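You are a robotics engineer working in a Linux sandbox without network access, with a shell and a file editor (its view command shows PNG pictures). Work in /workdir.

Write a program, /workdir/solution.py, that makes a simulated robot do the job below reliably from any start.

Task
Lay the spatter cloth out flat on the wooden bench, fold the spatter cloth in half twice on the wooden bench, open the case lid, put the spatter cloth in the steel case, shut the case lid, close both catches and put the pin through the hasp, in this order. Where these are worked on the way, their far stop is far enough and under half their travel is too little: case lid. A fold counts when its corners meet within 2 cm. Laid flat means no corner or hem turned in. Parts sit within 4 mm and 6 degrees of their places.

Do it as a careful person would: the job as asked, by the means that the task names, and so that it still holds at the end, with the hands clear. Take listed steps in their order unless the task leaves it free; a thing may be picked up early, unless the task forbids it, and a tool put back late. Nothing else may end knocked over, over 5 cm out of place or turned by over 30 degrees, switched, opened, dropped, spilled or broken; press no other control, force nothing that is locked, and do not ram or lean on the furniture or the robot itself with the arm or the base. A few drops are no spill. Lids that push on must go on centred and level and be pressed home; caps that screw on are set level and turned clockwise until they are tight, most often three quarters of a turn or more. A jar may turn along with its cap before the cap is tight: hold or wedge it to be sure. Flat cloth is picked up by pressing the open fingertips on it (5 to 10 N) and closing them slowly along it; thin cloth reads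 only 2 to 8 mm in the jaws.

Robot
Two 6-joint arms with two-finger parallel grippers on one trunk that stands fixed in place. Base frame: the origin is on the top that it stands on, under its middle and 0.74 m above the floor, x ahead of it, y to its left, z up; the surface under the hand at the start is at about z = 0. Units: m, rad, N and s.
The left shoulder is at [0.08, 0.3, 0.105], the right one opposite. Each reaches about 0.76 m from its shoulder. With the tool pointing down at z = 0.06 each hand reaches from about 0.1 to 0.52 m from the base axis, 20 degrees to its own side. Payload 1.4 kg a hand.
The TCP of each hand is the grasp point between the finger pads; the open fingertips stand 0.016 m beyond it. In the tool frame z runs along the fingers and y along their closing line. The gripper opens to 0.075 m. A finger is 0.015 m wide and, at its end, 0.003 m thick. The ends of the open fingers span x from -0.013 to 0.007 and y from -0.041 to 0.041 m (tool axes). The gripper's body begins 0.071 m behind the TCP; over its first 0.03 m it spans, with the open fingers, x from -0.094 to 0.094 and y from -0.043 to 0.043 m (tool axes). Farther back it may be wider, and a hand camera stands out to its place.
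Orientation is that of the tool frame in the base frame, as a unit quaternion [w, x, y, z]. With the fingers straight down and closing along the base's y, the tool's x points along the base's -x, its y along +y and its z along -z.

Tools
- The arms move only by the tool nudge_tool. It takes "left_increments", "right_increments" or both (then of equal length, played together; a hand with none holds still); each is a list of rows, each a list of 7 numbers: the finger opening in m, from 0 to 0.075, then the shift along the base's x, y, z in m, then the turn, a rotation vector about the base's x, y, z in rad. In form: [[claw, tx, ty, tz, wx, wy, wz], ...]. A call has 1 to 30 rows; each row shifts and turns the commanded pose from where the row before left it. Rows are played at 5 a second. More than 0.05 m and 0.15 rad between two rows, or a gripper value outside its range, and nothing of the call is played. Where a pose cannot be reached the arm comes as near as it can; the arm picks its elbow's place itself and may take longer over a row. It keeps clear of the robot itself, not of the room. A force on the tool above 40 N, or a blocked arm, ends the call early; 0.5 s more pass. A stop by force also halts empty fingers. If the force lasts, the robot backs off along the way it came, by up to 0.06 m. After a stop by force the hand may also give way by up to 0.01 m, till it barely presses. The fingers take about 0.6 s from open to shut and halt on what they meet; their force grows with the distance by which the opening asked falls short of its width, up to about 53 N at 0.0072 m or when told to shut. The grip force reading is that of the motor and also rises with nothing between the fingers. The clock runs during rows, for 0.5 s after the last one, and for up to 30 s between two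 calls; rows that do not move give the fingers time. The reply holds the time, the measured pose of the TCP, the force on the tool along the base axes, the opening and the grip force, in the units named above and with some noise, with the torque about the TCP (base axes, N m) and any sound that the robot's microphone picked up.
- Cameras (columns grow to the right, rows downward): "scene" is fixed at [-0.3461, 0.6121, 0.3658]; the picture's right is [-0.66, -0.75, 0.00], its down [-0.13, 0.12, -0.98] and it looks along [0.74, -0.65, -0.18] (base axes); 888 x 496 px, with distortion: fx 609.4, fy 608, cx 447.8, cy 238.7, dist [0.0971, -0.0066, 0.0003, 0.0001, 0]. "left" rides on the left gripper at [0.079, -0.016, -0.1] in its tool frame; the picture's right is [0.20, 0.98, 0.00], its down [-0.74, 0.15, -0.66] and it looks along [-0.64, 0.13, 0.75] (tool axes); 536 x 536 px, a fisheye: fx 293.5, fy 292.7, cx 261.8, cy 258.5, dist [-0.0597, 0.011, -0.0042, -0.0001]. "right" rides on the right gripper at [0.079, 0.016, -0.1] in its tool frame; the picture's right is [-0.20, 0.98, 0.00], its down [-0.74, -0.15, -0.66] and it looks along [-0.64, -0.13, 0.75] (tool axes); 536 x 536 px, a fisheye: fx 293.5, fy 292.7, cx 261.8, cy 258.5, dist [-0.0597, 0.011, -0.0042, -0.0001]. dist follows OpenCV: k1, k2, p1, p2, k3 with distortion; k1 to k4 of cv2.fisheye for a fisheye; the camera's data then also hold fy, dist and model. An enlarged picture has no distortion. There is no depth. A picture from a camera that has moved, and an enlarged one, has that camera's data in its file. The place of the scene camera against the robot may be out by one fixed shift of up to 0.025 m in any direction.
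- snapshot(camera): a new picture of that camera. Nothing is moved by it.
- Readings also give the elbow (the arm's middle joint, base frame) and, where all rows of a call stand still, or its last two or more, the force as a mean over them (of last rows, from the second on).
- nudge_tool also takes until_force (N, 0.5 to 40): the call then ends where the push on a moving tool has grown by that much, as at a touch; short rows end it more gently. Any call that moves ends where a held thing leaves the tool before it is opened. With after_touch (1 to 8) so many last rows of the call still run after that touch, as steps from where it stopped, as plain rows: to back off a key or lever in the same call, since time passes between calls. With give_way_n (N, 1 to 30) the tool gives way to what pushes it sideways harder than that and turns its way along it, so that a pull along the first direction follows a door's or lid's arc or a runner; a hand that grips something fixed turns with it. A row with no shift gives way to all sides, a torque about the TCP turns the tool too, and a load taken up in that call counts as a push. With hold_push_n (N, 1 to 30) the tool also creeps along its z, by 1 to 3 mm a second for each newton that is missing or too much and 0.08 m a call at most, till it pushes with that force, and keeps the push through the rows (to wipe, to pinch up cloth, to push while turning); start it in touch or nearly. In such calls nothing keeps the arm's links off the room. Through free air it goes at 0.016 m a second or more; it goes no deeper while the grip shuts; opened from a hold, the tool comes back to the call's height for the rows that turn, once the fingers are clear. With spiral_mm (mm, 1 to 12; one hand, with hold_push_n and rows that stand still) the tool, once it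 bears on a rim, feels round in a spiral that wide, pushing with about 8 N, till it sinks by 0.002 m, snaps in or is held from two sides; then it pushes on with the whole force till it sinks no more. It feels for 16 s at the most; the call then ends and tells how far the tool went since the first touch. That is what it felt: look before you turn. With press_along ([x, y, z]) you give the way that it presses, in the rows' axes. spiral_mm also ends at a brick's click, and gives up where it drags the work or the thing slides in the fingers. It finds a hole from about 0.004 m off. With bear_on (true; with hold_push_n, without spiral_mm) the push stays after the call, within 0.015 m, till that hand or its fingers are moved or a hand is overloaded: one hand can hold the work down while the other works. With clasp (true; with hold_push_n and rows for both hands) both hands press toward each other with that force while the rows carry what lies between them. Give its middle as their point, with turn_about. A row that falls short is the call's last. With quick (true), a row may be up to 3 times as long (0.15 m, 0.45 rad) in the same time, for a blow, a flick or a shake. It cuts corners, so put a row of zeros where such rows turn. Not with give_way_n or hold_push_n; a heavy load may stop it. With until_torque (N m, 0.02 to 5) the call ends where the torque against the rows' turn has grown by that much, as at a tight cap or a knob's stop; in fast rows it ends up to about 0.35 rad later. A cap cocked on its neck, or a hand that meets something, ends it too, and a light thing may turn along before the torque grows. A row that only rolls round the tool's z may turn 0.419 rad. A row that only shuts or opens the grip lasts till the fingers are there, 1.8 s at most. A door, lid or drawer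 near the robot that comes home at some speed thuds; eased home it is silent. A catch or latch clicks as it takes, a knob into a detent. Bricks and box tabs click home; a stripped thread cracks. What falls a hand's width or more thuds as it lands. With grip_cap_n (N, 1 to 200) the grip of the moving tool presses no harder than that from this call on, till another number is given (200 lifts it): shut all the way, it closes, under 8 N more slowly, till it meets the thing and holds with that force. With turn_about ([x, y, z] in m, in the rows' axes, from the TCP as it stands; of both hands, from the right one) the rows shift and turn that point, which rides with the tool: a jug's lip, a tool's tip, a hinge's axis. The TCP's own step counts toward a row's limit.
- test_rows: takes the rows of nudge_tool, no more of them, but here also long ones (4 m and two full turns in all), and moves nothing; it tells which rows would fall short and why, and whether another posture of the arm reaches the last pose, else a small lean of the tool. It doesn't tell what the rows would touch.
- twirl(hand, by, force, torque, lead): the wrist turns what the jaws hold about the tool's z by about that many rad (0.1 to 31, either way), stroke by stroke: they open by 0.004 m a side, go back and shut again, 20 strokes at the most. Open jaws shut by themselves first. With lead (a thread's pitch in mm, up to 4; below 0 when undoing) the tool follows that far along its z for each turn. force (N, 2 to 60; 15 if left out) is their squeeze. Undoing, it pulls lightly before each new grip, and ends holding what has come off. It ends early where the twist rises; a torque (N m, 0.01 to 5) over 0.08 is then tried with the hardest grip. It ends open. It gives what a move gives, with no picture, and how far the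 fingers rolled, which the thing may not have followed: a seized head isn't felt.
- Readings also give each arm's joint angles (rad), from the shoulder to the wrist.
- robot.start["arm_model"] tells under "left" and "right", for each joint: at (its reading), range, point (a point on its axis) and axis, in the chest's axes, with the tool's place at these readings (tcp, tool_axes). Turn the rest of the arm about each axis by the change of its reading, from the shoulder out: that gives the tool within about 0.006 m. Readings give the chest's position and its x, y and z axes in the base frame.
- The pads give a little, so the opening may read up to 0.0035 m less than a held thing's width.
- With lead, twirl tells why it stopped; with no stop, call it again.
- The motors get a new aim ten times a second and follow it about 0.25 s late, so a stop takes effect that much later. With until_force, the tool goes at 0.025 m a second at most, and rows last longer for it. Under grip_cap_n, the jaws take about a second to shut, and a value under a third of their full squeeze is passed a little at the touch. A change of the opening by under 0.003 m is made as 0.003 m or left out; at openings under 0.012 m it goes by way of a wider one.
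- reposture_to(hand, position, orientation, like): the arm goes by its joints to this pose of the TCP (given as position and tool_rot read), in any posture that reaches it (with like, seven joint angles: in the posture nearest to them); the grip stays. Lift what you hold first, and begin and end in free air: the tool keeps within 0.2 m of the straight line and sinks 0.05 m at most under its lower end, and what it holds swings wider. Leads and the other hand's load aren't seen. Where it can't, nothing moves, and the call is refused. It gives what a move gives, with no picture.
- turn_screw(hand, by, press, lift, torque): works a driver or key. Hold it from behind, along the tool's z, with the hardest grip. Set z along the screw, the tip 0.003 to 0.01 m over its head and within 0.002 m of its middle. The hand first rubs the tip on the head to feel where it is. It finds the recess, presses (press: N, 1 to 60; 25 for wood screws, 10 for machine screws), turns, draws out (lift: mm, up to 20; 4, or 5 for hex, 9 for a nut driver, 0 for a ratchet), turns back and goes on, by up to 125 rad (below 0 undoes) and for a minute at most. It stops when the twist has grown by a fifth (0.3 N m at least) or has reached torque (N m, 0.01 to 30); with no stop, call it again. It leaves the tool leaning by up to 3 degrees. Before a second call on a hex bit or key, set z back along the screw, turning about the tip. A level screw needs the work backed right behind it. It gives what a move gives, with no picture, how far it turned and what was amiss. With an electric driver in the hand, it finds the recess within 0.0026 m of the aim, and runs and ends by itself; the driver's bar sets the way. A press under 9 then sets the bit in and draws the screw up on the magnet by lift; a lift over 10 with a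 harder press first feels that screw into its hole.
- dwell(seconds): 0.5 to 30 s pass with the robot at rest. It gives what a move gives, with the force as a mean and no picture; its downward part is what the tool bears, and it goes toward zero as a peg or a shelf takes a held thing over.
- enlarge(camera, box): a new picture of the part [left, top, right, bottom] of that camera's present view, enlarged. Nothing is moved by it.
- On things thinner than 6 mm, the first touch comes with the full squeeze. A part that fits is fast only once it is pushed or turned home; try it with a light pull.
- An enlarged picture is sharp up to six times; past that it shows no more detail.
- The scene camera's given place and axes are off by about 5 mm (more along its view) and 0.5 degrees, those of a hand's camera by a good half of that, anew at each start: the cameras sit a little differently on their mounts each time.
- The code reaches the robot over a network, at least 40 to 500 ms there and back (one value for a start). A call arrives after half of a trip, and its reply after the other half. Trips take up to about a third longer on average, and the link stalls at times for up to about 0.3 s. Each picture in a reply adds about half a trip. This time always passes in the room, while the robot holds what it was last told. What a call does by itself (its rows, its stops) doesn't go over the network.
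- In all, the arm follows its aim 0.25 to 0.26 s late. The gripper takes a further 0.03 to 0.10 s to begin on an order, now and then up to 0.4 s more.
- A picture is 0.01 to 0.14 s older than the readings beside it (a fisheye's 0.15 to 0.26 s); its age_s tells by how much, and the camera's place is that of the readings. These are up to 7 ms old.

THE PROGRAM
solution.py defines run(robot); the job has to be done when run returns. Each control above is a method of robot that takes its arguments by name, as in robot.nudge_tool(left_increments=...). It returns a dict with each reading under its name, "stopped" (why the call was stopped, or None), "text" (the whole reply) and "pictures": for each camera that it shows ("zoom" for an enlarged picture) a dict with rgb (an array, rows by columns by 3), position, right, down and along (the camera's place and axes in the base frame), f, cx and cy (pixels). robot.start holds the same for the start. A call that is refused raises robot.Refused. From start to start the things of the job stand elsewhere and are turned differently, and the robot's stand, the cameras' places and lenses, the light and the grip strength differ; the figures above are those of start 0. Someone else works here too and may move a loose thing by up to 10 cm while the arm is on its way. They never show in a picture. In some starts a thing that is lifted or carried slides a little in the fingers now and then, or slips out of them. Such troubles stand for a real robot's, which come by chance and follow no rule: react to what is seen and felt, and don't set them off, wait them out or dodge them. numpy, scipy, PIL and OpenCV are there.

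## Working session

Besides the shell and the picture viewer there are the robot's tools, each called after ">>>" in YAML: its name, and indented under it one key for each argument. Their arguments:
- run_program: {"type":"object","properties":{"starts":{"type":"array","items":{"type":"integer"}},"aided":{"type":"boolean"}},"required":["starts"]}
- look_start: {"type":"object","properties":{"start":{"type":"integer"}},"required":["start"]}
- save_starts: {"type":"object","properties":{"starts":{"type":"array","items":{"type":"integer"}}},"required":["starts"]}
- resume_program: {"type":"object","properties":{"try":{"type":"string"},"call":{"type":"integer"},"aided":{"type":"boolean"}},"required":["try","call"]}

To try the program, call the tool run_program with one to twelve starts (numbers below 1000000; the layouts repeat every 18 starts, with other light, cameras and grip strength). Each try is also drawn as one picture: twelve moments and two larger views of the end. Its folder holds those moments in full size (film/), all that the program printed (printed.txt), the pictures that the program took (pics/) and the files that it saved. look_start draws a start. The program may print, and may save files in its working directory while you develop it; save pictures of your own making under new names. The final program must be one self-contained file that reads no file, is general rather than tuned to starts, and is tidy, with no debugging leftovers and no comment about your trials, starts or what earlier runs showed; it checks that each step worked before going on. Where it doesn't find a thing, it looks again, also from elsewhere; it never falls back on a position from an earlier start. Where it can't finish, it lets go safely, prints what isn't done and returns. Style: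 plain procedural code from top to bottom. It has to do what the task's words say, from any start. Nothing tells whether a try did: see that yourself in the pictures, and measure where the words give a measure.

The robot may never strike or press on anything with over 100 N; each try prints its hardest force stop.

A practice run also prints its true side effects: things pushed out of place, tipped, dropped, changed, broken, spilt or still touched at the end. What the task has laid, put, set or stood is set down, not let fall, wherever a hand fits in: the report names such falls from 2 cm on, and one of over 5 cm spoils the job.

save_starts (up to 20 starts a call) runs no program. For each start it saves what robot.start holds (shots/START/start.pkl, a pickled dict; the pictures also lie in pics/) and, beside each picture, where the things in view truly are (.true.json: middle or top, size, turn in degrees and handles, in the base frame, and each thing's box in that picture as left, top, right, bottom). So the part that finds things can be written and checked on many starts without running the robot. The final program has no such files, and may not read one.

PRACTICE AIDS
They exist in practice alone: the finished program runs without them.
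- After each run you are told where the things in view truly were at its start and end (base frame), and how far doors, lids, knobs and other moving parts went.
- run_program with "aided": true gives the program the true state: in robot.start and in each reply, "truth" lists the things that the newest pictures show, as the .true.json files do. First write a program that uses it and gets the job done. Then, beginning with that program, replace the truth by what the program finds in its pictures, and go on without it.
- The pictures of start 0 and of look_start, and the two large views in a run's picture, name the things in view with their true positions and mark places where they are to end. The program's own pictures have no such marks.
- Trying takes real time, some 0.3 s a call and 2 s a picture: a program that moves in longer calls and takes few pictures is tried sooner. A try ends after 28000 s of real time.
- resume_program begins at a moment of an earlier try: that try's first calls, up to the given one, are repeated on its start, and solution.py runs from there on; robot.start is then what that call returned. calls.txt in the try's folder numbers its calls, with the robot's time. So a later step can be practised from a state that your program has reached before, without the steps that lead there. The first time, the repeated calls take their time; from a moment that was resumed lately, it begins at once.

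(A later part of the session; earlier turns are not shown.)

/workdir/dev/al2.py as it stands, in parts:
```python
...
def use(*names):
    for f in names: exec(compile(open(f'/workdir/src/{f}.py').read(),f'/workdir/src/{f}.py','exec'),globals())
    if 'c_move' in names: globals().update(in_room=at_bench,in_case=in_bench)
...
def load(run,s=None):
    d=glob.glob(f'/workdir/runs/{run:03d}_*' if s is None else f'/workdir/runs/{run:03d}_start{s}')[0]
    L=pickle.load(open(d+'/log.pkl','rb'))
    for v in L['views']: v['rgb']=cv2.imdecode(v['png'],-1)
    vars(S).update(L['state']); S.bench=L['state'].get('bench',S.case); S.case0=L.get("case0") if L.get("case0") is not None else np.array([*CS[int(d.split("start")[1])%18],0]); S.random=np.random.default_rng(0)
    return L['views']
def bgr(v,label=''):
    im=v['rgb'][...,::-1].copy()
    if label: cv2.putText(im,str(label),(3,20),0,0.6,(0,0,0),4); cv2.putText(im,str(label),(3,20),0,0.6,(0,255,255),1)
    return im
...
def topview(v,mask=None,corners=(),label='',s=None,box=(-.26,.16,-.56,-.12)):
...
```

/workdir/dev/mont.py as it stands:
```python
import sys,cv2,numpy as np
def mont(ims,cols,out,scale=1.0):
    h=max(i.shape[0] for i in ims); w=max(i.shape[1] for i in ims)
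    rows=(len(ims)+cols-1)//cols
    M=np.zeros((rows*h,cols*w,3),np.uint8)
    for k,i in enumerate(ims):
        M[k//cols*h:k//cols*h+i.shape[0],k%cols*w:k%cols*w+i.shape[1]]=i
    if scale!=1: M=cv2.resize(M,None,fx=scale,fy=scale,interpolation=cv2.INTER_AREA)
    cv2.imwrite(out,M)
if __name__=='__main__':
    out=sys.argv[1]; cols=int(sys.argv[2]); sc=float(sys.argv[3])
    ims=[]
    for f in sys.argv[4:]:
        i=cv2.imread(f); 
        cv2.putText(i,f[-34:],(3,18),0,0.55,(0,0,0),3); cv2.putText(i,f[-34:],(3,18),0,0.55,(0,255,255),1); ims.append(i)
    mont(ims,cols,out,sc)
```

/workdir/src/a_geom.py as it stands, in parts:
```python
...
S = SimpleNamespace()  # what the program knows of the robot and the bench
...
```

>>> run_program:
  starts: [6,10,108,0,4,7,115,116,109,110,16,121]
  aided: true

```text
start 6: the program ran to its end; ended at 902 s after 495 calls; force stops 0; side effects: none; picture: runs/045_start6/film.png
truly, at the start (base frame, m): spatter cloth middle [0.368, -0.192, 0.018], its own corners [[0.412, -0.129, 0.001], [0.441, -0.28, 0.001], [0.406, -0.24, 0.039], [0.276, -0.101, 0.001]], 29% lying open; wooden bench top [0.345, 0.2, 0.0], turned 90.0 degrees; case lid middle [0.42, 0.088, 0.054], turned to -0.0 degrees (shut 0.0, open 102.0); steel case top [0.42, 0.095, 0.004], turned 0.0 degrees; locking pin middle [0.229, 0.214, 0.008], turned 146.0 degrees; clamp nut middle [0.395, 0.332, 0.022], turned -90.0 degrees; bracket rib middle [0.485, 0.34, 0.041], turned -90.0 degrees; clamp nut middle [0.32, 0.332, 0.022], turned -90.0 degrees; clamp strap middle [0.425, 0.39, 0.025], turned -90.0 degrees; heel pin middle [0.31, 0.39, 0.025], turned -90.0 degrees; stop pin middle [0.25, 0.334, 0.035], turned -90.0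 degrees; clamp strap middle [0.425, 0.446, 0.025], turned -90.0 degrees; stop pin middle [0.25, 0.39, 0.035], turned -90.0 degrees; heel pin middle [0.31, 0.446, 0.025], turned -90.0 degrees; tee weld sample middle [0.345, -0.465, 0.022], turned -90.0 degrees; stop pin middle [0.25, 0.446, 0.035], turned -90.0 degrees
truly, at the end (base frame, m): spatter cloth middle [0.255, -0.327, 0.015], its own corners [[0.21, -0.267, 0.001], [0.201, -0.331, 0.024], [0.31, -0.29, 0.001], [0.303, -0.262, 0.007]], 24% lying open; wooden bench top [0.345, 0.2, 0.0], turned 90.0 degrees; case lid middle [0.42, 0.088, 0.054], turned to -0.0 degrees (shut 0.0, open 102.0); locking pin middle [0.229, 0.214, 0.008], turned 146.0 degrees; butt weld sample middle [0.26, -0.439, 0.018], turned -90.0 degrees; stop pin middle [0.25, 0.334, 0.035], turned -90.0 degrees; stop pin middle [0.25, 0.39, 0.035], turned -90.0 degrees; clamp nut middle [0.32, 0.332, 0.022], turned -90.0 degrees; tee weld sample middle [0.345, -0.465, 0.022], turned -90.0 degrees; heel pin middle [0.31, 0.39, 0.025], turned -90.0 degrees; lap weld sample middle [0.26, -0.502, 0.018], turned -90.0 degrees; stop pin middle [0.25, 0.446, 0.035], turned -90.0 degrees; heel pin middle [0.31, 0.446, 0.025], turned -90.0 degrees; clamp nut middle [0.395, 0.332, 0.022], turned -90.0 degrees; clamp strap middle [0.425, 0.39, 0.025], turned -90.0 degrees; corner weld sample middle [0.345, -0.545, 0.022], turned -90.0 degrees
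truly, parts that move: case lid turns from 0 (shut) to 102 (open) degrees: -0 at the start, -0 to -0 on the way, -0 at the end; near case catch turns from 0 (shut) to 50 (open) degrees: 50 at the start, 50 to 50 on the way, 50 at the end; far case catch turns from 0 (shut) to 50 (open) degrees: 50 at the start, 50 to 50 on the way, 50 at the end
 > LIMIT and not getattr(D, 'over', 0): D.over = 1; raise RuntimeError('time')
                                                                           ^^^^^^^^^^^^^^^^^^^^^^^^^^
RuntimeError: time

start 10: the program ran to its end; ended at 903 s after 519 calls; force stops 0; side effects: none; picture: runs/045_start10/film.png
truly, at the start (base frame, m): spatter cloth middle [0.332, -0.211, 0.019], its own corners [[0.383, -0.148, 0.001], [0.397, -0.301, 0.001], [0.374, -0.216, 0.053], [0.266, -0.121, 0.001]], 27% lying open; wooden bench top [0.345, 0.2, 0.0], turned 90.0 degrees; case lid middle [0.42, 0.088, 0.054], turned to -0.0 degrees (shut 0.0, open 102.0); steel case top [0.42, 0.095, 0.004], turned 0.0 degrees; clamp nut middle [0.395, 0.332, 0.022], turned -90.0 degrees; bracket rib middle [0.485, 0.34, 0.041], turned -90.0 degrees; clamp nut middle [0.32, 0.332, 0.022], turned -90.0 degrees; clamp strap middle [0.425, 0.39, 0.025], turned -90.0 degrees; heel pin middle [0.31, 0.39, 0.025], turned -90.0 degrees; stop pin middle [0.25, 0.334, 0.035], turned -90.0 degrees; clamp strap middle [0.425, 0.446, 0.025], turned -90.0 degrees; stop pin middle [0.25, 0.39, 0.035], turned -90.0 degrees; heel pin middle [0.31, 0.446, 0.025], turned -90.0 degrees; tee weld sample middle [0.345, -0.465, 0.022], turned -90.0 degrees; butt weld sample middle [0.26, -0.439, 0.018], turned -90.0 degrees; stop pin middle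 [0.25, 0.446, 0.035], turned -90.0 degrees
truly, at the end (base frame, m): spatter cloth middle [0.256, -0.245, 0.004], its own corners [[0.152, -0.356, 0.001], [0.158, -0.367, 0.002], [0.185, -0.087, 0.002], [0.271, -0.079, 0.007]], 53% lying open; wooden bench top [0.345, 0.2, 0.0], turned 90.0 degrees; case lid middle [0.42, 0.088, 0.054], turned to -0.0 degrees (shut 0.0, open 102.0); locking pin middle [0.121, 0.057, 0.008], turned 117.0 degrees; clamp nut middle [0.32, 0.332, 0.022], turned -90.0 degrees; butt weld sample middle [0.26, -0.439, 0.018], turned -90.0 degrees; clamp nut middle [0.395, 0.332, 0.022], turned -90.0 degrees; tee weld sample middle [0.345, -0.465, 0.022], turned -90.0 degrees; lap weld sample middle [0.26, -0.502, 0.018], turned -90.0 degrees; bracket rib middle [0.485, 0.34, 0.041], turned -90.0 degrees; near case catch middle [0.35, -0.053, 0.03], turned to 50.0 degrees (shut 0.0, open 50.0); pipe weld sample middle [0.26, -0.568, 0.022], turned -90.0 degrees; corner weld sample middle [0.345, -0.545, 0.022], turned -90.0 degrees; steel case middle [0.406, 0.083, 0.025], turned 0.0 degrees; far case catch middle [0.49, -0.053, 0.03], turned to 50.0 degrees (shut 0.0, open 50.0); box leaflet middle [0.639, -0.31, 0.133], turned -90.0 degrees
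truly, parts that move: case lid turns from 0 (shut) to 102 (open) degrees: -0 at the start, -0 to -0 on the way, -0 at the end; near case catch turns from 0 (shut) to 50 (open) degrees: 50 at the start, 50 to 50 on the way, 50 at the end; far case catch turns from 0 (shut) to 50 (open) degrees: 50 at the start, 50 to 50 on the way, 50 at the end
 > LIMIT and not getattr(D, 'over', 0): D.over = 1; raise RuntimeError('time')
                                                                           ^^^^^^^^^^^^^^^^^^^^^^^^^^
RuntimeError: time

start 108: the program ran to its end; ended at 900 s after 517 calls; force stops 0; side effects: spatter cloth is still touched; picture: runs/045_start108/film.png
truly, at the start (base frame, m): spatter cloth middle [0.361, -0.178, 0.016], its own corners [[0.397, -0.097, 0.001], [0.461, -0.24, 0.001], [0.394, -0.152, 0.048], [0.254, -0.112, 0.001]], 30% lying open; wooden bench top [0.295, 0.2, 0.0], turned 90.0 degrees; case lid middle [0.37, 0.088, 0.054], turned to -0.0 degrees (shut 0.0, open 102.0); steel case top [0.37, 0.095, 0.004], turned 0.0 degrees; locking pin middle [0.114, 0.11, 0.008], turned 70.0 degrees; bracket rib middle [0.435, 0.34, 0.041], turned -90.0 degrees; clamp nut middle [0.345, 0.332, 0.022], turned -90.0 degrees; clamp strap middle [0.375, 0.39, 0.025], turned -90.0 degrees; clamp nut middle [0.27, 0.332, 0.022], turned -90.0 degrees; clamp strap middle [0.375, 0.446, 0.025], turned -90.0 degrees; box leaflet middle [0.589, -0.31, 0.133], turned -90.0 degrees; heel pin middle [0.26, 0.39, 0.025], turned -90.0 degrees; stop pin middle [0.2, 0.334, 0.035], turned -90.0 degrees; heel pin middle [0.26, 0.446, 0.025], turned -90.0 degrees; tee weld sample middle [0.295, -0.465, 0.022], turned -90.0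 degrees; steel case middle [0.356, 0.083, 0.025], turned 0.0 degrees
truly, at the end (base frame, m): spatter cloth middle [0.392, -0.252, 0.011], its own corners [[0.367, -0.209, 0.001], [0.373, -0.381, 0.001], [0.405, -0.307, 0.001], [0.352, -0.079, 0.001]], 45% lying open; wooden bench top [0.295, 0.2, 0.0], turned 90.0 degrees; case lid middle [0.37, 0.088, 0.054], turned to -0.0 degrees (shut 0.0, open 102.0); locking pin middle [0.114, 0.11, 0.008], turned 70.0 degrees; near case catch middle [0.3, -0.053, 0.03], turned to 50.0 degrees (shut 0.0, open 50.0); tee weld sample middle [0.295, -0.465, 0.022], turned -90.0 degrees; far case catch middle [0.44, -0.053, 0.03], turned to 50.0 degrees (shut 0.0, open 50.0); corner weld sample middle [0.295, -0.545, 0.022], turned -90.0 degrees; butt weld sample middle [0.21, -0.439, 0.018], turned -90.0 degrees; steel case middle [0.356, 0.083, 0.025], turned 0.0 degrees; lap weld sample middle [0.21, -0.502, 0.018], turned -90.0 degrees; box leaflet middle [0.589, -0.31, 0.133], turned -90.0 degrees; pipe weld sample middle [0.21, -0.568, 0.022], turned -90.0 degrees; clamp nut middle [0.345, 0.332, 0.022], turned -90.0 degrees; clamp nut middle [0.27, 0.332, 0.022], turned -90.0 degrees; stop pin middle [0.2, 0.334, 0.035], turned -90.0 degrees
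truly, parts that move: case lid turns from 0 (shut) to 102 (open) degrees: -0 at the start, -0 to -0 on the way, -0 at the end; near case catch turns from 0 (shut) to 50 (open) degrees: 50 at the start, 50 to 50 on the way, 50 at the end; far case catch turns from 0 (shut) to 50 (open) degrees: 50 at the start, 50 to 50 on the way, 50 at the end
 > LIMIT and not getattr(D, 'over', 0): D.over = 1; raise RuntimeError('time')
                                                                           ^^^^^^^^^^^^^^^^^^^^^^^^^^
RuntimeError: time

start 0: the program ran to its end; ended at 901 s after 477 calls; force stops 0; side effects: spatter cloth is still touched; picture: runs/045_start0/film.png
truly, at the start (base frame, m): spatter cloth middle [0.361, -0.178, 0.016], its own corners [[0.397, -0.097, 0.001], [0.461, -0.24, 0.001], [0.394, -0.152, 0.048], [0.254, -0.112, 0.001]], 30% lying open; wooden bench top [0.295, 0.2, 0.0], turned 90.0 degrees; case lid middle [0.37, 0.088, 0.054], turned to -0.0 degrees (shut 0.0, open 102.0); steel case top [0.37, 0.095, 0.004], turned 0.0 degrees; locking pin middle [0.114, 0.11, 0.008], turned 70.0 degrees; bracket rib middle [0.435, 0.34, 0.041], turned -90.0 degrees; clamp nut middle [0.345, 0.332, 0.022], turned -90.0 degrees; clamp strap middle [0.375, 0.39, 0.025], turned -90.0 degrees; clamp nut middle [0.27, 0.332, 0.022], turned -90.0 degrees; clamp strap middle [0.375, 0.446, 0.025], turned -90.0 degrees; box leaflet middle [0.589, -0.31, 0.133], turned -90.0 degrees; heel pin middle [0.26, 0.39, 0.025], turned -90.0 degrees; stop pin middle [0.2, 0.334, 0.035], turned -90.0 degrees; heel pin middle [0.26, 0.446, 0.025], turned -90.0 degrees; tee weld sample middle [0.295, -0.465, 0.022], turned -90.0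 degrees; steel case middle [0.356, 0.083, 0.025], turned 0.0 degrees
truly, at the end (base frame, m): spatter cloth middle [0.23, -0.231, 0.008], its own corners [[0.143, -0.185, 0.001], [0.408, -0.148, 0.018], [0.134, -0.097, 0.001], [0.125, -0.316, 0.016]], 49% lying open; case lid middle [0.37, 0.088, 0.054], turned to -0.0 degrees (shut 0.0, open 102.0); locking pin middle [0.114, 0.11, 0.008], turned 70.0 degrees; butt weld sample middle [0.21, -0.439, 0.018], turned -90.0 degrees; lap weld sample middle [0.21, -0.502, 0.018], turned -90.0 degrees; stop pin middle [0.2, 0.334, 0.035], turned -90.0 degrees; clamp nut middle [0.27, 0.332, 0.022], turned -90.0 degrees; tee weld sample middle [0.295, -0.465, 0.022], turned -90.0 degrees; heel pin middle [0.26, 0.39, 0.025], turned -90.0 degrees; stop pin middle [0.2, 0.39, 0.035], turned -90.0 degrees; clamp nut middle [0.345, 0.332, 0.022], turned -90.0 degrees; heel pin middle [0.26, 0.446, 0.025], turned -90.0 degrees; stop pin middle [0.2, 0.446, 0.035], turned -90.0 degrees; clamp strap middle [0.375, 0.39, 0.025], turned -90.0 degrees; pipe weld sample middle [0.21, -0.568, 0.022], turned -90.0 degrees; bracket rib middle [0.435, 0.34, 0.041], turned -90.0 degrees
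truly, parts that move: case lid turns from 0 (shut) to 102 (open) degrees: -0 at the start, -0 to -0 on the way, -0 at the end; near case catch turns from 0 (shut) to 50 (open) degrees: 50 at the start, 50 to 50 on the way, 50 at the end; far case catch turns from 0 (shut) to 50 (open) degrees: 50 at the start, 50 to 50 on the way, 50 at the end
 > LIMIT and not getattr(D, 'over', 0): D.over = 1; raise RuntimeError('time')
                                                                           ^^^^^^^^^^^^^^^^^^^^^^^^^^
RuntimeError: time

start 4: the program ran to its end; ended at 900 s after 519 calls; force stops 0; side effects: spatter cloth is still touched; picture: runs/045_start4/film.png
truly, at the start (base frame, m): spatter cloth middle [0.399, -0.202, 0.018], its own corners [[0.433, -0.127, 0.005], [0.494, -0.268, 0.001], [0.456, -0.222, 0.032], [0.278, -0.161, 0.001]], 29% lying open; wooden bench top [0.345, 0.2, 0.0], turned 90.0 degrees; case lid middle [0.42, 0.088, 0.054], turned to -0.0 degrees (shut 0.0, open 102.0); locking pin middle [0.189, 0.137, 0.008], turned 63.0 degrees; clamp nut middle [0.395, 0.332, 0.022], turned -90.0 degrees; bracket rib middle [0.485, 0.34, 0.041], turned -90.0 degrees; clamp nut middle [0.32, 0.332, 0.022], turned -90.0 degrees; clamp strap middle [0.425, 0.39, 0.025], turned -90.0 degrees; heel pin middle [0.31, 0.39, 0.025], turned -90.0 degrees; stop pin middle [0.25, 0.334, 0.035], turned -90.0 degrees; clamp strap middle [0.425, 0.446, 0.025], turned -90.0 degrees; stop pin middle [0.25, 0.39, 0.035], turned -90.0 degrees; heel pin middle [0.31, 0.446, 0.025], turned -90.0 degrees; tee weld sample middle [0.345, -0.465, 0.022], turned -90.0 degrees; butt weld sample middle [0.26, -0.439, 0.018], turned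 -90.0 degrees; stop pin middle [0.25, 0.446, 0.035], turned -90.0 degrees
truly, at the end (base frame, m): spatter cloth middle [0.288, -0.242, 0.001], its own corners [[0.141, -0.091, 0.001], [0.442, -0.095, 0.001], [0.434, -0.398, 0.001], [0.131, -0.381, 0.003]], 100% lying open; wooden bench top [0.345, 0.2, 0.0], turned 90.0 degrees; case lid middle [0.42, 0.088, 0.054], turned to -0.0 degrees (shut 0.0, open 102.0); locking pin middle [0.189, 0.137, 0.008], turned 63.0 degrees; butt weld sample middle [0.26, -0.439, 0.018], turned -90.0 degrees; near case catch middle [0.35, -0.053, 0.03], turned to 50.0 degrees (shut 0.0, open 50.0); tee weld sample middle [0.345, -0.465, 0.022], turned -90.0 degrees; lap weld sample middle [0.26, -0.502, 0.018], turned -90.0 degrees; corner weld sample middle [0.345, -0.545, 0.022], turned -90.0 degrees; pipe weld sample middle [0.26, -0.568, 0.022], turned -90.0 degrees; far case catch middle [0.49, -0.053, 0.03], turned to 50.0 degrees (shut 0.0, open 50.0); steel case middle [0.406, 0.083, 0.025], turned 0.0 degrees; box leaflet middle [0.639, -0.31, 0.133], turned -90.0 degrees; clamp nut middle [0.32, 0.332, 0.022], turned -90.0 degrees
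truly, parts that move: case lid turns from 0 (shut) to 102 (open) degrees: -0 at the start, -0 to -0 on the way, -0 at the end; near case catch turns from 0 (shut) to 50 (open) degrees: 50 at the start, 50 to 50 on the way, 50 at the end; far case catch turns from 0 (shut) to 50 (open) degrees: 50 at the start, 50 to 50 on the way, 50 at the end
 > LIMIT and not getattr(D, 'over', 0): D.over = 1; raise RuntimeError('time')
                                                                           ^^^^^^^^^^^^^^^^^^^^^^^^^^
RuntimeError: time

start 7: the program ran to its end; ended at 905 s after 508 calls; force stops 0; side effects: none; picture: runs/045_start7/film.png
truly, at the start (base frame, m): spatter cloth middle [0.381, -0.283, 0.021], its own corners [[0.446, -0.232, 0.002], [0.417, -0.383, 0.001], [0.398, -0.347, 0.066], [0.313, -0.163, 0.004]], 28% lying open; wooden bench top [0.345, 0.15, 0.0], turned 90.0 degrees; case lid middle [0.42, 0.038, 0.054], turned to -0.0 degrees (shut 0.0, open 102.0); steel case top [0.42, 0.045, 0.004], turned 0.0 degrees; locking pin middle [0.248, 0.154, 0.008], turned 152.0 degrees; clamp nut middle [0.395, 0.282, 0.022], turned -90.0 degrees; clamp strap middle [0.425, 0.34, 0.025], turned -90.0 degrees; bracket rib middle [0.485, 0.29, 0.041], turned -90.0 degrees; clamp nut middle [0.32, 0.282, 0.022], turned -90.0 degrees; heel pin middle [0.31, 0.34, 0.025], turned -90.0 degrees; clamp strap middle [0.425, 0.396, 0.025], turned -90.0 degrees; heel pin middle [0.31, 0.396, 0.025], turned -90.0 degrees; stop pin middle [0.25, 0.284, 0.035], turned -90.0 degrees; stop pin middle [0.25, 0.34, 0.035], turned -90.0 degrees; stop pin middle [0.25, 0.396, 0.035], turned -90.0 degrees; near case catch middle [0.35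, -0.103, 0.03], turned to 50.0 degrees (shut 0.0, open 50.0)
truly, at the end (base frame, m): spatter cloth middle [0.252, -0.263, 0.009], its own corners [[0.153, -0.432, 0.001], [0.409, -0.274, 0.008], [0.141, -0.171, 0.001], [0.227, -0.224, 0.002]], 44% lying open; wooden bench top [0.345, 0.15, 0.0], turned 90.0 degrees; case lid middle [0.42, 0.038, 0.054], turned to -0.0 degrees (shut 0.0, open 102.0); locking pin middle [0.248, 0.154, 0.008], turned 152.0 degrees; butt weld sample middle [0.26, -0.489, 0.018], turned -90.0 degrees; stop pin middle [0.25, 0.34, 0.035], turned -90.0 degrees; stop pin middle [0.25, 0.284, 0.035], turned -90.0 degrees; stop pin middle [0.25, 0.396, 0.035], turned -90.0 degrees; lap weld sample middle [0.26, -0.552, 0.018], turned -90.0 degrees; heel pin middle [0.31, 0.34, 0.025], turned -90.0 degrees; clamp nut middle [0.32, 0.282, 0.022], turned -90.0 degrees; heel pin middle [0.31, 0.396, 0.025], turned -90.0 degrees; tee weld sample middle [0.345, -0.515, 0.022], turned -90.0 degrees; clamp nut middle [0.395, 0.282, 0.022], turned -90.0 degrees; pipe weld sample middle [0.26, -0.618, 0.022], turned -90.0 degrees; clamp strap middle [0.425, 0.34, 0.025], turned -90.0 degrees
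truly, parts that move: case lid turns from 0 (shut) to 102 (open) degrees: -0 at the start, -0 to -0 on the way, -0 at the end; near case catch turns from 0 (shut) to 50 (open) degrees: 50 at the start, 50 to 50 on the way, 50 at the end; far case catch turns from 0 (shut) to 50 (open) degrees: 50 at the start, 50 to 50 on the way, 50 at the end
 > LIMIT and not getattr(D, 'over', 0): D.over = 1; raise RuntimeError('time')
                                                                           ^^^^^^^^^^^^^^^^^^^^^^^^^^
RuntimeError: time

start 115: the program ran to its end; ended at 901 s after 505 calls; force stops 0; side effects: none; picture: runs/045_start115/film.png
truly, at the start (base frame, m): spatter cloth middle [0.381, -0.283, 0.021], its own corners [[0.446, -0.232, 0.002], [0.417, -0.383, 0.001], [0.398, -0.347, 0.066], [0.313, -0.163, 0.004]], 28% lying open; wooden bench top [0.345, 0.15, 0.0], turned 90.0 degrees; case lid middle [0.42, 0.038, 0.054], turned to -0.0 degrees (shut 0.0, open 102.0); steel case top [0.42, 0.045, 0.004], turned 0.0 degrees; locking pin middle [0.248, 0.154, 0.008], turned 152.0 degrees; clamp nut middle [0.395, 0.282, 0.022], turned -90.0 degrees; clamp strap middle [0.425, 0.34, 0.025], turned -90.0 degrees; bracket rib middle [0.485, 0.29, 0.041], turned -90.0 degrees; clamp nut middle [0.32, 0.282, 0.022], turned -90.0 degrees; heel pin middle [0.31, 0.34, 0.025], turned -90.0 degrees; clamp strap middle [0.425, 0.396, 0.025], turned -90.0 degrees; heel pin middle [0.31, 0.396, 0.025], turned -90.0 degrees; stop pin middle [0.25, 0.284, 0.035], turned -90.0 degrees; stop pin middle [0.25, 0.34, 0.035], turned -90.0 degrees; stop pin middle [0.25, 0.396, 0.035], turned -90.0 degrees; near case catch middle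 [0.35, -0.103, 0.03], turned to 50.0 degrees (shut 0.0, open 50.0)
truly, at the end (base frame, m): spatter cloth middle [0.352, -0.301, 0.005], its own corners [[0.174, -0.235, 0.001], [0.238, -0.367, 0.005], [0.486, -0.305, 0.005], [0.464, -0.15, 0.001]], 67% lying open; case lid middle [0.42, 0.038, 0.054], turned to -0.0 degrees (shut 0.0, open 102.0); locking pin middle [0.248, 0.154, 0.008], turned 152.0 degrees; stop pin middle [0.25, 0.34, 0.035], turned -90.0 degrees; stop pin middle [0.25, 0.284, 0.035], turned -90.0 degrees; stop pin middle [0.25, 0.396, 0.035], turned -90.0 degrees; heel pin middle [0.31, 0.34, 0.025], turned -90.0 degrees; clamp nut middle [0.32, 0.282, 0.022], turned -90.0 degrees; near case catch middle [0.35, -0.103, 0.03], turned to 50.0 degrees (shut 0.0, open 50.0); clamp nut middle [0.395, 0.282, 0.022], turned -90.0 degrees; clamp strap middle [0.425, 0.34, 0.025], turned -90.0 degrees; far case catch middle [0.49, -0.103, 0.03], turned to 50.0 degrees (shut 0.0, open 50.0); butt weld sample middle [0.26, -0.489, 0.018], turned -90.0 degrees; tee weld sample middle [0.345, -0.515, 0.022], turned -90.0 degrees; clamp strap middle [0.425, 0.396, 0.025], turned -90.0 degrees; bracket rib middle [0.485, 0.29, 0.041], turned -90.0 degrees
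truly, parts that move: case lid turns from 0 (shut) to 102 (open) degrees: -0 at the start, -0 to -0 on the way, -0 at the end; near case catch turns from 0 (shut) to 50 (open) degrees: 50 at the start, 50 to 50 on the way, 50 at the end; far case catch turns from 0 (shut) to 50 (open) degrees: 50 at the start, 50 to 50 on the way, 50 at the end
 > LIMIT and not getattr(D, 'over', 0): D.over = 1; raise RuntimeError('time')
                                                                           ^^^^^^^^^^^^^^^^^^^^^^^^^^
RuntimeError: time

start 116: the program ran to its end; ended at 901 s after 560 calls; force stops 0; side effects: spatter cloth is still touched; picture: runs/045_start116/film.png
truly, at the start (base frame, m): spatter cloth middle [0.272, -0.174, 0.015], its own corners [[0.309, -0.096, 0.001], [0.373, -0.231, 0.002], [0.261, -0.129, 0.036], [0.171, -0.112, 0.001]], 30% lying open; wooden bench top [0.245, 0.25, 0.0], turned 90.0 degrees; case lid middle [0.32, 0.138, 0.054], turned to -0.0 degrees (shut 0.0, open 102.0); steel case top [0.32, 0.145, 0.004], turned 0.0 degrees; locking pin middle [0.156, 0.009, 0.008], turned -34.0 degrees; bracket rib middle [0.385, 0.39, 0.041], turned -90.0 degrees; box leaflet middle [0.539, -0.26, 0.133], turned -90.0 degrees; clamp nut middle [0.295, 0.382, 0.022], turned -90.0 degrees; clamp strap middle [0.325, 0.44, 0.025], turned -90.0 degrees; steel case middle [0.306, 0.133, 0.025], turned 0.0 degrees; clamp nut middle [0.22, 0.382, 0.022], turned -90.0 degrees; tee weld sample middle [0.245, -0.415, 0.022], turned -90.0 degrees; clamp strap middle [0.325, 0.496, 0.025], turned -90.0 degrees; heel pin middle [0.21, 0.44, 0.025], turned -90.0 degrees; corner weld sample middle [0.245, -0.495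, 0.022], turned -90.0 degrees; heel pin middle [0.21, 0.496, 0.025], turned -90.0 degrees
truly, at the end (base frame, m): spatter cloth middle [0.434, -0.183, 0.242], its own corners [[0.439, -0.026, 0.287], [0.429, -0.047, 0.292], [0.416, -0.325, 0.313], [0.416, -0.31, 0.32]], 20% lying open; wooden bench top [0.245, 0.25, 0.0], turned 90.0 degrees; case lid middle [0.32, 0.138, 0.054], turned to -0.0 degrees (shut 0.0, open 102.0); locking pin middle [0.156, 0.009, 0.008], turned -34.0 degrees; box leaflet middle [0.539, -0.26, 0.133], turned -90.0 degrees; far case catch middle [0.39, -0.003, 0.03], turned to 50.0 degrees (shut 0.0, open 50.0); near case catch middle [0.25, -0.003, 0.03], turned to 50.0 degrees (shut 0.0, open 50.0); tee weld sample middle [0.245, -0.415, 0.022], turned -90.0 degrees; steel case middle [0.306, 0.133, 0.025], turned 0.0 degrees; corner weld sample middle [0.245, -0.495, 0.022], turned -90.0 degrees
truly, parts that move: case lid turns from 0 (shut) to 102 (open) degrees: -0 at the start, -0 to -0 on the way, -0 at the end; near case catch turns from 0 (shut) to 50 (open) degrees: 50 at the start, 50 to 50 on the way, 50 at the end; far case catch turns from 0 (shut) to 50 (open) degrees: 50 at the start, 50 to 50 on the way, 50 at the end
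 > LIMIT and not getattr(D, 'over', 0): D.over = 1; raise RuntimeError('time')
                                                                           ^^^^^^^^^^^^^^^^^^^^^^^^^^
RuntimeError: time

start 109: the program ran to its end; ended at 815 s after 432 calls; force stops 0; side effects: none; picture: runs/045_start109/film.png
truly, at the start (base frame, m): spatter cloth middle [0.239, -0.253, 0.018], its own corners [[0.292, -0.187, 0.001], [0.304, -0.342, 0.001], [0.251, -0.241, 0.054], [0.171, -0.159, 0.001]], 29% lying open; wooden bench top [0.245, 0.2, 0.0], turned 90.0 degrees; case lid middle [0.32, 0.088, 0.054], turned to -0.0 degrees (shut 0.0, open 102.0); steel case top [0.32, 0.095, 0.004], turned 0.0 degrees; locking pin middle [0.138, 0.087, 0.008], turned -28.0 degrees; bracket rib middle [0.385, 0.34, 0.041], turned -90.0 degrees; box leaflet middle [0.539, -0.31, 0.133], turned -90.0 degrees; clamp nut middle [0.295, 0.332, 0.022], turned -90.0 degrees; clamp strap middle [0.325, 0.39, 0.025], turned -90.0 degrees; clamp strap middle [0.325, 0.446, 0.025], turned -90.0 degrees; clamp nut middle [0.22, 0.332, 0.022], turned -90.0 degrees; heel pin middle [0.21, 0.39, 0.025], turned -90.0 degrees; steel case middle [0.306, 0.083, 0.025], turned 0.0 degrees; tee weld sample middle [0.245, -0.465, 0.022], turned -90.0 degrees; heel pin middle [0.21, 0.446, 0.025], turned -90.0 degrees; far case catch middle [0.39, -0.053, 0.03], turned to 50.0 degrees (shut 0.0, open 50.0)
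truly, at the end (base frame, m): wooden bench top [0.245, 0.2, 0.0], turned 90.0 degrees; case lid middle [0.32, 0.088, 0.054], turned to -0.0 degrees (shut 0.0, open 102.0); locking pin middle [0.32, -0.031, 0.05], turned 128.0 degrees; near case catch middle [0.25, -0.031, 0.047], turned to 0.0 degrees (shut 0.0, open 50.0); far case catch middle [0.39, -0.031, 0.047], turned to 0.0 degrees (shut 0.0, open 50.0); steel case middle [0.306, 0.084, 0.025], turned 0.0 degrees; clamp nut middle [0.22, 0.332, 0.022], turned -90.0 degrees; clamp nut middle [0.295, 0.332, 0.022], turned -90.0 degrees; stop pin middle [0.15, 0.334, 0.035], turned -90.0 degrees; box leaflet middle [0.539, -0.31, 0.133], turned -90.0 degrees; bracket rib middle [0.385, 0.34, 0.041], turned -90.0 degrees; heel pin middle [0.21, 0.39, 0.025], turned -90.0 degrees; stop pin middle [0.15, 0.39, 0.035], turned -90.0 degrees; butt weld sample middle [0.16, -0.439, 0.018], turned -90.0 degrees; clamp strap middle [0.325, 0.39, 0.025], turned -90.0 degrees; tee weld sample middle [0.245, -0.465, 0.022], turned -90.0 degrees
truly, parts that move: case lid turns from 0 (shut) to 102 (open) degrees: -0 at the start, -0 to 102 on the way, -0 at the end; far case catch turns from 0 (shut) to 50 (open) degrees: 50 at the start, -0 to 50 on the way, 0 at the end; near case catch turns from 0 (shut) to 50 (open) degrees: 50 at the start, 0 to 50 on the way, 0 at the end

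start 110: the program ran to its end; ended at 900 s after 571 calls; force stops 0; side effects: none; picture: runs/045_start110/film.png
truly, at the start (base frame, m): spatter cloth middle [0.256, -0.228, 0.018], its own corners [[0.28, -0.148, 0.001], [0.352, -0.274, 0.001], [0.302, -0.223, 0.034], [0.147, -0.174, 0.001]], 28% lying open; wooden bench top [0.245, 0.2, 0.0], turned 90.0 degrees; case lid middle [0.32, 0.088, 0.054], turned to -0.0 degrees (shut 0.0, open 102.0); steel case top [0.32, 0.095, 0.004], turned 0.0 degrees; bracket rib middle [0.385, 0.34, 0.041], turned -90.0 degrees; box leaflet middle [0.539, -0.31, 0.133], turned -90.0 degrees; clamp nut middle [0.295, 0.332, 0.022], turned -90.0 degrees; clamp strap middle [0.325, 0.39, 0.025], turned -90.0 degrees; clamp strap middle [0.325, 0.446, 0.025], turned -90.0 degrees; clamp nut middle [0.22, 0.332, 0.022], turned -90.0 degrees; heel pin middle [0.21, 0.39, 0.025], turned -90.0 degrees; steel case middle [0.306, 0.083, 0.025], turned 0.0 degrees; tee weld sample middle [0.245, -0.465, 0.022], turned -90.0 degrees; heel pin middle [0.21, 0.446, 0.025], turned -90.0 degrees; far case catch middle [0.39, -0.053, 0.03], turned to 50.0 degrees (shut 0.0, open 50.0); stop pin middle [0.15, 0.334, 0.035], turned -90.0 degrees
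truly, at the end (base frame, m): spatter cloth middle [0.226, -0.223, 0.006], its own corners [[0.15, -0.131, 0.004], [0.109, -0.089, 0.002], [0.119, -0.384, 0.001], [0.389, -0.277, 0.016]], 66% lying open; wooden bench top [0.245, 0.2, 0.0], turned 90.0 degrees; case lid middle [0.32, 0.088, 0.054], turned to -0.0 degrees (shut 0.0, open 102.0); locking pin middle [0.143, -0.003, 0.007], turned 179.0 degrees; butt weld sample middle [0.16, -0.439, 0.018], turned -90.0 degrees; tee weld sample middle [0.245, -0.465, 0.022], turned -90.0 degrees; lap weld sample middle [0.16, -0.502, 0.018], turned -90.0 degrees; clamp nut middle [0.295, 0.332, 0.022], turned -90.0 degrees; clamp nut middle [0.22, 0.332, 0.022], turned -90.0 degrees; heel pin middle [0.21, 0.39, 0.025], turned -90.0 degrees; stop pin middle [0.15, 0.334, 0.035], turned -90.0 degrees; clamp strap middle [0.325, 0.39, 0.025], turned -90.0 degrees; bracket rib middle [0.385, 0.34, 0.041], turned -90.0 degrees; stop pin middle [0.15, 0.39, 0.035], turned -90.0 degrees; heel pin middle [0.21, 0.446, 0.025], turned -90.0 degrees; clamp strap middle [0.325, 0.446, 0.025], turned -90.0 degrees
truly, parts that move: case lid turns from 0 (shut) to 102 (open) degrees: -0 at the start, -0 to -0 on the way, -0 at the end; far case catch turns from 0 (shut) to 50 (open) degrees: 50 at the start, 50 to 50 on the way, 50 at the end; near case catch turns from 0 (shut) to 50 (open) degrees: 50 at the start, 50 to 50 on the way, 50 at the end
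 > LIMIT and not getattr(D, 'over', 0): D.over = 1; raise RuntimeError('time')
                                                                           ^^^^^^^^^^^^^^^^^^^^^^^^^^
RuntimeError: time

start 16: the program ran to its end; ended at 685 s after 412 calls; force stops 1, the hardest at 40 N; side effects: none; picture: runs/045_start16/film.png
truly, at the start (base frame, m): spatter cloth middle [0.264, -0.169, 0.017], its own corners [[0.328, -0.117, 0.001], [0.316, -0.266, 0.001], [0.319, -0.186, 0.047], [0.198, -0.063, 0.001]], 28% lying open; wooden bench top [0.245, 0.25, 0.0], turned 90.0 degrees; case lid middle [0.32, 0.138, 0.054], turned to -0.0 degrees (shut 0.0, open 102.0); steel case top [0.32, 0.145, 0.004], turned 0.0 degrees; locking pin middle [0.174, 0.155, 0.008], turned -119.0 degrees; bracket rib middle [0.385, 0.39, 0.041], turned -90.0 degrees; box leaflet middle [0.539, -0.26, 0.133], turned -90.0 degrees; clamp nut middle [0.295, 0.382, 0.022], turned -90.0 degrees; clamp strap middle [0.325, 0.44, 0.025], turned -90.0 degrees; steel case middle [0.306, 0.133, 0.025], turned 0.0 degrees; clamp nut middle [0.22, 0.382, 0.022], turned -90.0 degrees; tee weld sample middle [0.245, -0.415, 0.022], turned -90.0 degrees; clamp strap middle [0.325, 0.496, 0.025], turned -90.0 degrees; heel pin middle [0.21, 0.44, 0.025], turned -90.0 degrees; corner weld sample middle [0.245, -0.495, 0.022], turned -90.0 degrees; stop pin middle [0.15, 0.384, 0.035], turned -90.0 degrees
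truly, at the end (base frame, m): spatter cloth middle [0.32, 0.14, 0.01], its own corners [[0.389, 0.216, 0.008], [0.375, 0.181, 0.011], [0.393, 0.205, 0.005], [0.387, 0.211, 0.006]], 26% lying open; wooden bench top [0.245, 0.25, 0.0], turned 90.0 degrees; case lid middle [0.32, 0.138, 0.054], turned to -0.0 degrees (shut 0.0, open 102.0); locking pin middle [0.319, 0.019, 0.05], turned 98.0 degrees; near case catch middle [0.25, 0.019, 0.047], turned to 0.0 degrees (shut 0.0, open 50.0); far case catch middle [0.39, 0.019, 0.047], turned to 0.0 degrees (shut 0.0, open 50.0); steel case middle [0.306, 0.134, 0.025], turned 0.0 degrees; clamp nut middle [0.295, 0.382, 0.022], turned -90.0 degrees; bracket rib middle [0.385, 0.39, 0.041], turned -90.0 degrees; clamp nut middle [0.22, 0.382, 0.022], turned -90.0 degrees; stop pin middle [0.15, 0.384, 0.035], turned -90.0 degrees; box leaflet middle [0.539, -0.26, 0.133], turned -90.0 degrees; clamp strap middle [0.325, 0.44, 0.025], turned -90.0 degrees; heel pin middle [0.21, 0.44, 0.025], turned -90.0 degrees; stop pin middle [0.15, 0.44, 0.035], turned -90.0 degrees; butt weld sample middle [0.16, -0.389, 0.018], turned -90.0 degrees
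truly, parts that move: case lid turns from 0 (shut) to 102 (open) degrees: -0 at the start, -0 to 102 on the way, -0 at the end; near case catch turns from 0 (shut) to 50 (open) degrees: 50 at the start, 0 to 50 on the way, 0 at the end; far case catch turns from 0 (shut) to 50 (open) degrees: 50 at the start, -0 to 50 on the way, 0 at the end

start 121: the program ran to its end; ended at 900 s after 552 calls; force stops 0; side effects: none; picture: runs/045_start121/film.png
truly, at the start (base frame, m): spatter cloth middle [0.361, -0.21, 0.019], its own corners [[0.395, -0.155, 0.001], [0.424, -0.295, 0.001], [0.381, -0.17, 0.022], [0.274, -0.135, 0.001]], 24% lying open; wooden bench top [0.295, 0.25, 0.0], turned 90.0 degrees; case lid middle [0.37, 0.138, 0.054], turned to -0.0 degrees (shut 0.0, open 102.0); steel case top [0.37, 0.145, 0.004], turned 0.0 degrees; locking pin middle [0.31, -0.034, 0.008], turned -85.0 degrees; bracket rib middle [0.435, 0.39, 0.041], turned -90.0 degrees; clamp nut middle [0.345, 0.382, 0.022], turned -90.0 degrees; clamp strap middle [0.375, 0.44, 0.025], turned -90.0 degrees; clamp nut middle [0.27, 0.382, 0.022], turned -90.0 degrees; tee weld sample middle [0.295, -0.415, 0.022], turned -90.0 degrees; steel case middle [0.356, 0.133, 0.025], turned 0.0 degrees; box leaflet middle [0.589, -0.26, 0.133], turned -90.0 degrees; heel pin middle [0.26, 0.44, 0.025], turned -90.0 degrees; clamp strap middle [0.375, 0.496, 0.025], turned -90.0 degrees; butt weld sample middle [0.21, -0.389, 0.018], turned -90.0 degrees; corner weld sample middle [0.295, -0.495, 0.022], turned -90.0 degrees
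truly, at the end (base frame, m): spatter cloth middle [0.261, -0.184, 0.006], its own corners [[0.335, -0.063, 0.001], [0.338, -0.065, 0.002], [0.344, -0.3, 0.002], [0.34, -0.294, 0.001]], 44% lying open; wooden bench top [0.295, 0.25, 0.0], turned 90.0 degrees; case lid middle [0.37, 0.138, 0.054], turned to -0.0 degrees (shut 0.0, open 102.0); locking pin middle [0.167, 0.073, 0.007], turned 60.0 degrees; butt weld sample middle [0.21, -0.389, 0.018], turned -90.0 degrees; clamp nut middle [0.345, 0.382, 0.022], turned -90.0 degrees; near case catch middle [0.3, 0.008, 0.042], turned to 22.3 degrees (shut 0.0, open 50.0); bracket rib middle [0.435, 0.39, 0.041], turned -90.0 degrees; tee weld sample middle [0.295, -0.415, 0.022], turned -90.0 degrees; lap weld sample middle [0.21, -0.452, 0.018], turned -90.0 degrees; steel case middle [0.356, 0.134, 0.025], turned 0.0 degrees; far case catch middle [0.44, -0.003, 0.03], turned to 50.0 degrees (shut 0.0, open 50.0); corner weld sample middle [0.295, -0.495, 0.022], turned -90.0 degrees; pipe weld sample middle [0.21, -0.518, 0.022], turned -90.0 degrees; box leaflet middle [0.589, -0.26, 0.133], turned -90.0 degrees
truly, parts that move: case lid turns from 0 (shut) to 102 (open) degrees: -0 at the start, -0 to -0 on the way, -0 at the end; near case catch turns from 0 (shut) to 50 (open) degrees: 50 at the start, 22.3 to 50 on the way, 22.3 at the end; far case catch turns from 0 (shut) to 50 (open) degrees: 50 at the start, 50 to 50 on the way, 50 at the end
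 > LIMIT and not getattr(D, 'over', 0): D.over = 1; raise RuntimeError('time')
                                                                           ^^^^^^^^^^^^^^^^^^^^^^^^^^
RuntimeError: time
```

```bash
cd /workdir; cat > /tmp/t2.py <<'E'
import re,sys,numpy as np
run=sys.argv[1]
for s in sys.argv[2:]:
    out=[]
    for l in open(f'/workdir/runs/{run}_start{s}/log.txt'):
        m=re.match(r'\[\d+ t=(\d+) w=\d+\] (\S+)(.*)',l)
        if l.startswith('Failed') or re.match(r'\w*Error',l): out.append('!'+l.strip()[8:34])
        if not m: continue
        t,k,r=m.groups()
        if k in('LAY','SWAP','UNFOLD','turn','DONE'): out.append(f'{k}@{t}')
        if k=='MISS1': a=r.split(); out.append(f'm{a[0][0]}{float(a[1]):.0f}/{float(a[2]):.0f}')
        if k=='MISS2': a=r.split(); out.append(f'M2:{float(a[0]):.0f}/{float(a[1]):.0f}')
        if k=='closed': out.append(f'cl{1000*float(r):.1f}')
        if k=='ridge1': out.append(f'\n   R1@{t}')
        if k=='ridge2': out.append(f'R2@{t}')
        if k=='STATE':
            a=r.split(); c=np.array(eval(re.search(r'(\[\[.*\]\])',r)[1]))*1000; d=np.sort(np.linalg.norm(c[:,None]-c,axis=2),1)
            if a[0]=='fold1': out.append(f'[strip {d[:,1].max():.0f}]')
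            if a[0] in('fold2','again','packet','stowed'): out.append(f'[{a[0]} {d.max():.0f}]')
            if a[0] in('flat','unfold'): out.append(f'{100*float(a[1]):.0f}%')
    print(s,' '.join(out))
E
python3 /tmp/t2.py 045 6 10 108 0 4 7 115 116 109 110 16 121
```

```text
6 29% turn@20 LAY@151 100% 
   R1@200 ml4/168 mr-3/192 55% LAY@360 100% 
   R1@413 ml5/177 mr3/190 59% LAY@640 100% 
   R1@683 ml6/205 mr1/204 [strip 14] UNFOLD@763 45% 24% turn@898 !rror: time
10 27% turn@22 LAY@143 99% 
   R1@196 ml4/208 mr4/189 [strip 7] R2@272 cl4.2 M2:-6/154 [fold2 48] UNFOLD@347 28% 28% 28% 28% turn@470 LAY@724 51% turn@780 52% turn@812 53% !rror: time
108 30% turn@26 LAY@157 99% 
   R1@214 ml3/208 mr3/194 [strip 5] R2@290 cl4.1 M2:3/163 [fold2 134] UNFOLD@359 26% 32% turn@448 LAY@632 64% SWAP@822 45% !rror: time
0 30% turn@25 LAY@159 99% 
   R1@211 ml10/186 mr-2/204 [strip 11] R2@307 cl3.2 M2:-15/167 [fold2 140] UNFOLD@391 37% turn@436 LAY@704 47% !rror: time
4 29% turn@20 LAY@272 96% SWAP@515 46% LAY@661 42% LAY@833 100% 
   R1@880 !rror: time
7 28% turn@25 turn@55 LAY@176 97% 
   R1@223 ml6/206 mr-1/204 [strip 36] UNFOLD@300 45% 31% turn@407 LAY@722 43% !rror: time
115 28% turn@19 LAY@142 98% 
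   R1@189 ml-4/197 mr-2/197 [strip 22] UNFOLD@257 39% 39% 43% 43% turn@444 turn@476 LAY@801 77% turn@852 67% turn@893 !rror: time
116 30% turn@23 LAY@205 83% LAY@322 87% SWAP@553 44% LAY@895 !rror: time
109 29% turn@27 LAY@164 99% 
   R1@213 ml-2/213 mr2/185 [strip 10] R2@303 cl3.6 M2:3/160 [fold2 16] cl4.0 [again 21] [packet 21] cl4.0 [stowed 19] DONE@814
110 28% turn@57 38% turn@220 37% turn@245 39% turn@271 41% LAY@377 93% SWAP@709 55% LAY@783 66% !rror: time
16 28% turn@24 LAY@145 100% 
   R1@194 ml2/209 mr4/198 [strip 19] R2@260 cl3.8 M2:5/165 [fold2 10] cl3.8 [again 19] [packet 19] cl3.5 [stowed 37] DONE@684
121 24% turn@59 turn@90 LAY@260 96% SWAP@438 100% 
   R1@458 92% LAY@545 95% LAY@766 100% 
   R1@807 ml0/207 mr4/193 [strip 9] R2@877 !rror: time
```

```bash
cd /workdir; python3 dev/f1.py 45 2>&1 | cut -c1-220; for s in 6 10 108 0 7 115 109 16 121; do echo -n "$s "; grep -h "STATE fold1" runs/045_start$s/log.txt | head -1 | cut -d' ' -f6-8; done; grep -h on_edge runs/045*/log.txt | awk '{printf "%s%.0f ",substr($5,1,1),$6}'
```

```text
6 0.5 0.028 [[-0.037,-0.174,0.001],[-0.034,-0.184,0.003],[-0.05,-0.49,0.003],[-0.049,-0.476,0.005]]
10 0.52 0.014 [[-0.037,-0.176,0.001],[-0.035,-0.175,0.003],[-0.035,-0.48,0.008],[-0.04,-0.476,0.005]]
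108 0.52 0.014 [[0.015,-0.174,0.001],[0.018,-0.176,0.002],[0.014,-0.482,0.003],[0.01,-0.479,0.001]]
0 0.51 0.021 [[0.014,-0.178,0.001],[0.021,-0.184,0.003],[0.008,-0.49,0.005],[0.001,-0.481,0.004]]
7 0.5 0.021 [[-0.044,-0.165,0.001],[-0.032,-0.178,0.003],[-0.034,-0.48,0.004],[-0.063,-0.46,0.01]]
115 0.5 0.029 [[-0.063,-0.166,0.001],[-0.073,-0.173,0.003],[-0.037,-0.475,0.001],[-0.059,-0.471,0.001]]
109 0.51 0.023 [[0.039,-0.168,0.001],[0.048,-0.172,0.002],[0.046,-0.479,0.002],[0.042,-0.474,0.001]]
16 0.52 0.022 [[0.04,-0.174,0.001],[0.045,-0.174,0.003],[0.044,-0.477,0.022],[0.028,-0.469,0.017]]
121 0.52 0.015 [[0.008,-0.173,0.001],[0.012,-0.174,0.002],[0.017,-0.481,0.002],[0.012,-0.474,0.001]]
l8 r1 r4 l10 r4 r0 l4 r1 r5 l-2 r2 r1 r-5 r-6 l8 r4 l4 r8 l0 r4 r6 l6 r2 r3 r-6 r-12 l12 r6 l6 r5 l-0 r6 l2 r3 l3 r0 
```

```bash
cd /workdir; cat dev/v31.py | head -20; cat > /tmp/v2.py <<'E'
exec(open('/workdir/dev/al2.py').read()); use('b_calib','c_move','d_hold','e_see','f_flat')
ims=[]; run=int(sys.argv[1])
for s in map(int,sys.argv[2:]):
    V=load(run,s); I=[k for k,v in enumerate(V) if v.get('tag')=='fold1']
    i=I[0]; j=max(k for k in range(i) if V[k].get('tag')=='hang')
    ims+=[cv2.resize(bgr(V[k],f'{s}')[0:400,40:500],(345,300)) for k in (j,j+1)]
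    v=V[i-1]; im=topview(v,s=s,label=f'{run}/{s}',box=(-.22,.12,-.53,-.13)); c=np.array(v['truth']['spatter cloth']['own_corners'])-S.case0
    x=c[:,0].max(); r=int((.12-x)*1000); ims.append(cv2.resize(im[max(r-30,0):max(r-30,0)+220],(345,300)))
mont(ims,6,'/workdir/dev/a.png',1.0)
E
python3 /tmp/v2.py 45 7 115 16 6 108 10
```

```text
# raw views of tagged states: RUN TAGS starts
import sys
exec(open('/workdir/dev/al2.py').read()); use('b_calib','c_move','d_hold','e_see')
run,tags=int(sys.argv[1]),sys.argv[2].split(','); rows=[]
for s in sys.argv[3:]:
    V=load(run,int(s)); row=[]
    for t in tags:
        off=0
        if '+' in t: t,off=t.split('+')[0],int(t.split('+')[1])
        k=[i for i,v in enumerate(V) if v.get('tag')==t]
        im=cv2.resize(bgr(V[k[0]+off],f'{s} {t}+{off}')[40:500,38:498],(330,330)) if k else np.zeros((330,330,3),np.uint8)
        cv2.putText(im,f'{s} {t}+{off}',(4,16),0,.55,(255,255,255),2); row.append(im)
    rows.append(np.hstack(row))
cv2.imwrite('/workdir/dev/a.png',np.vstack(rows))
```

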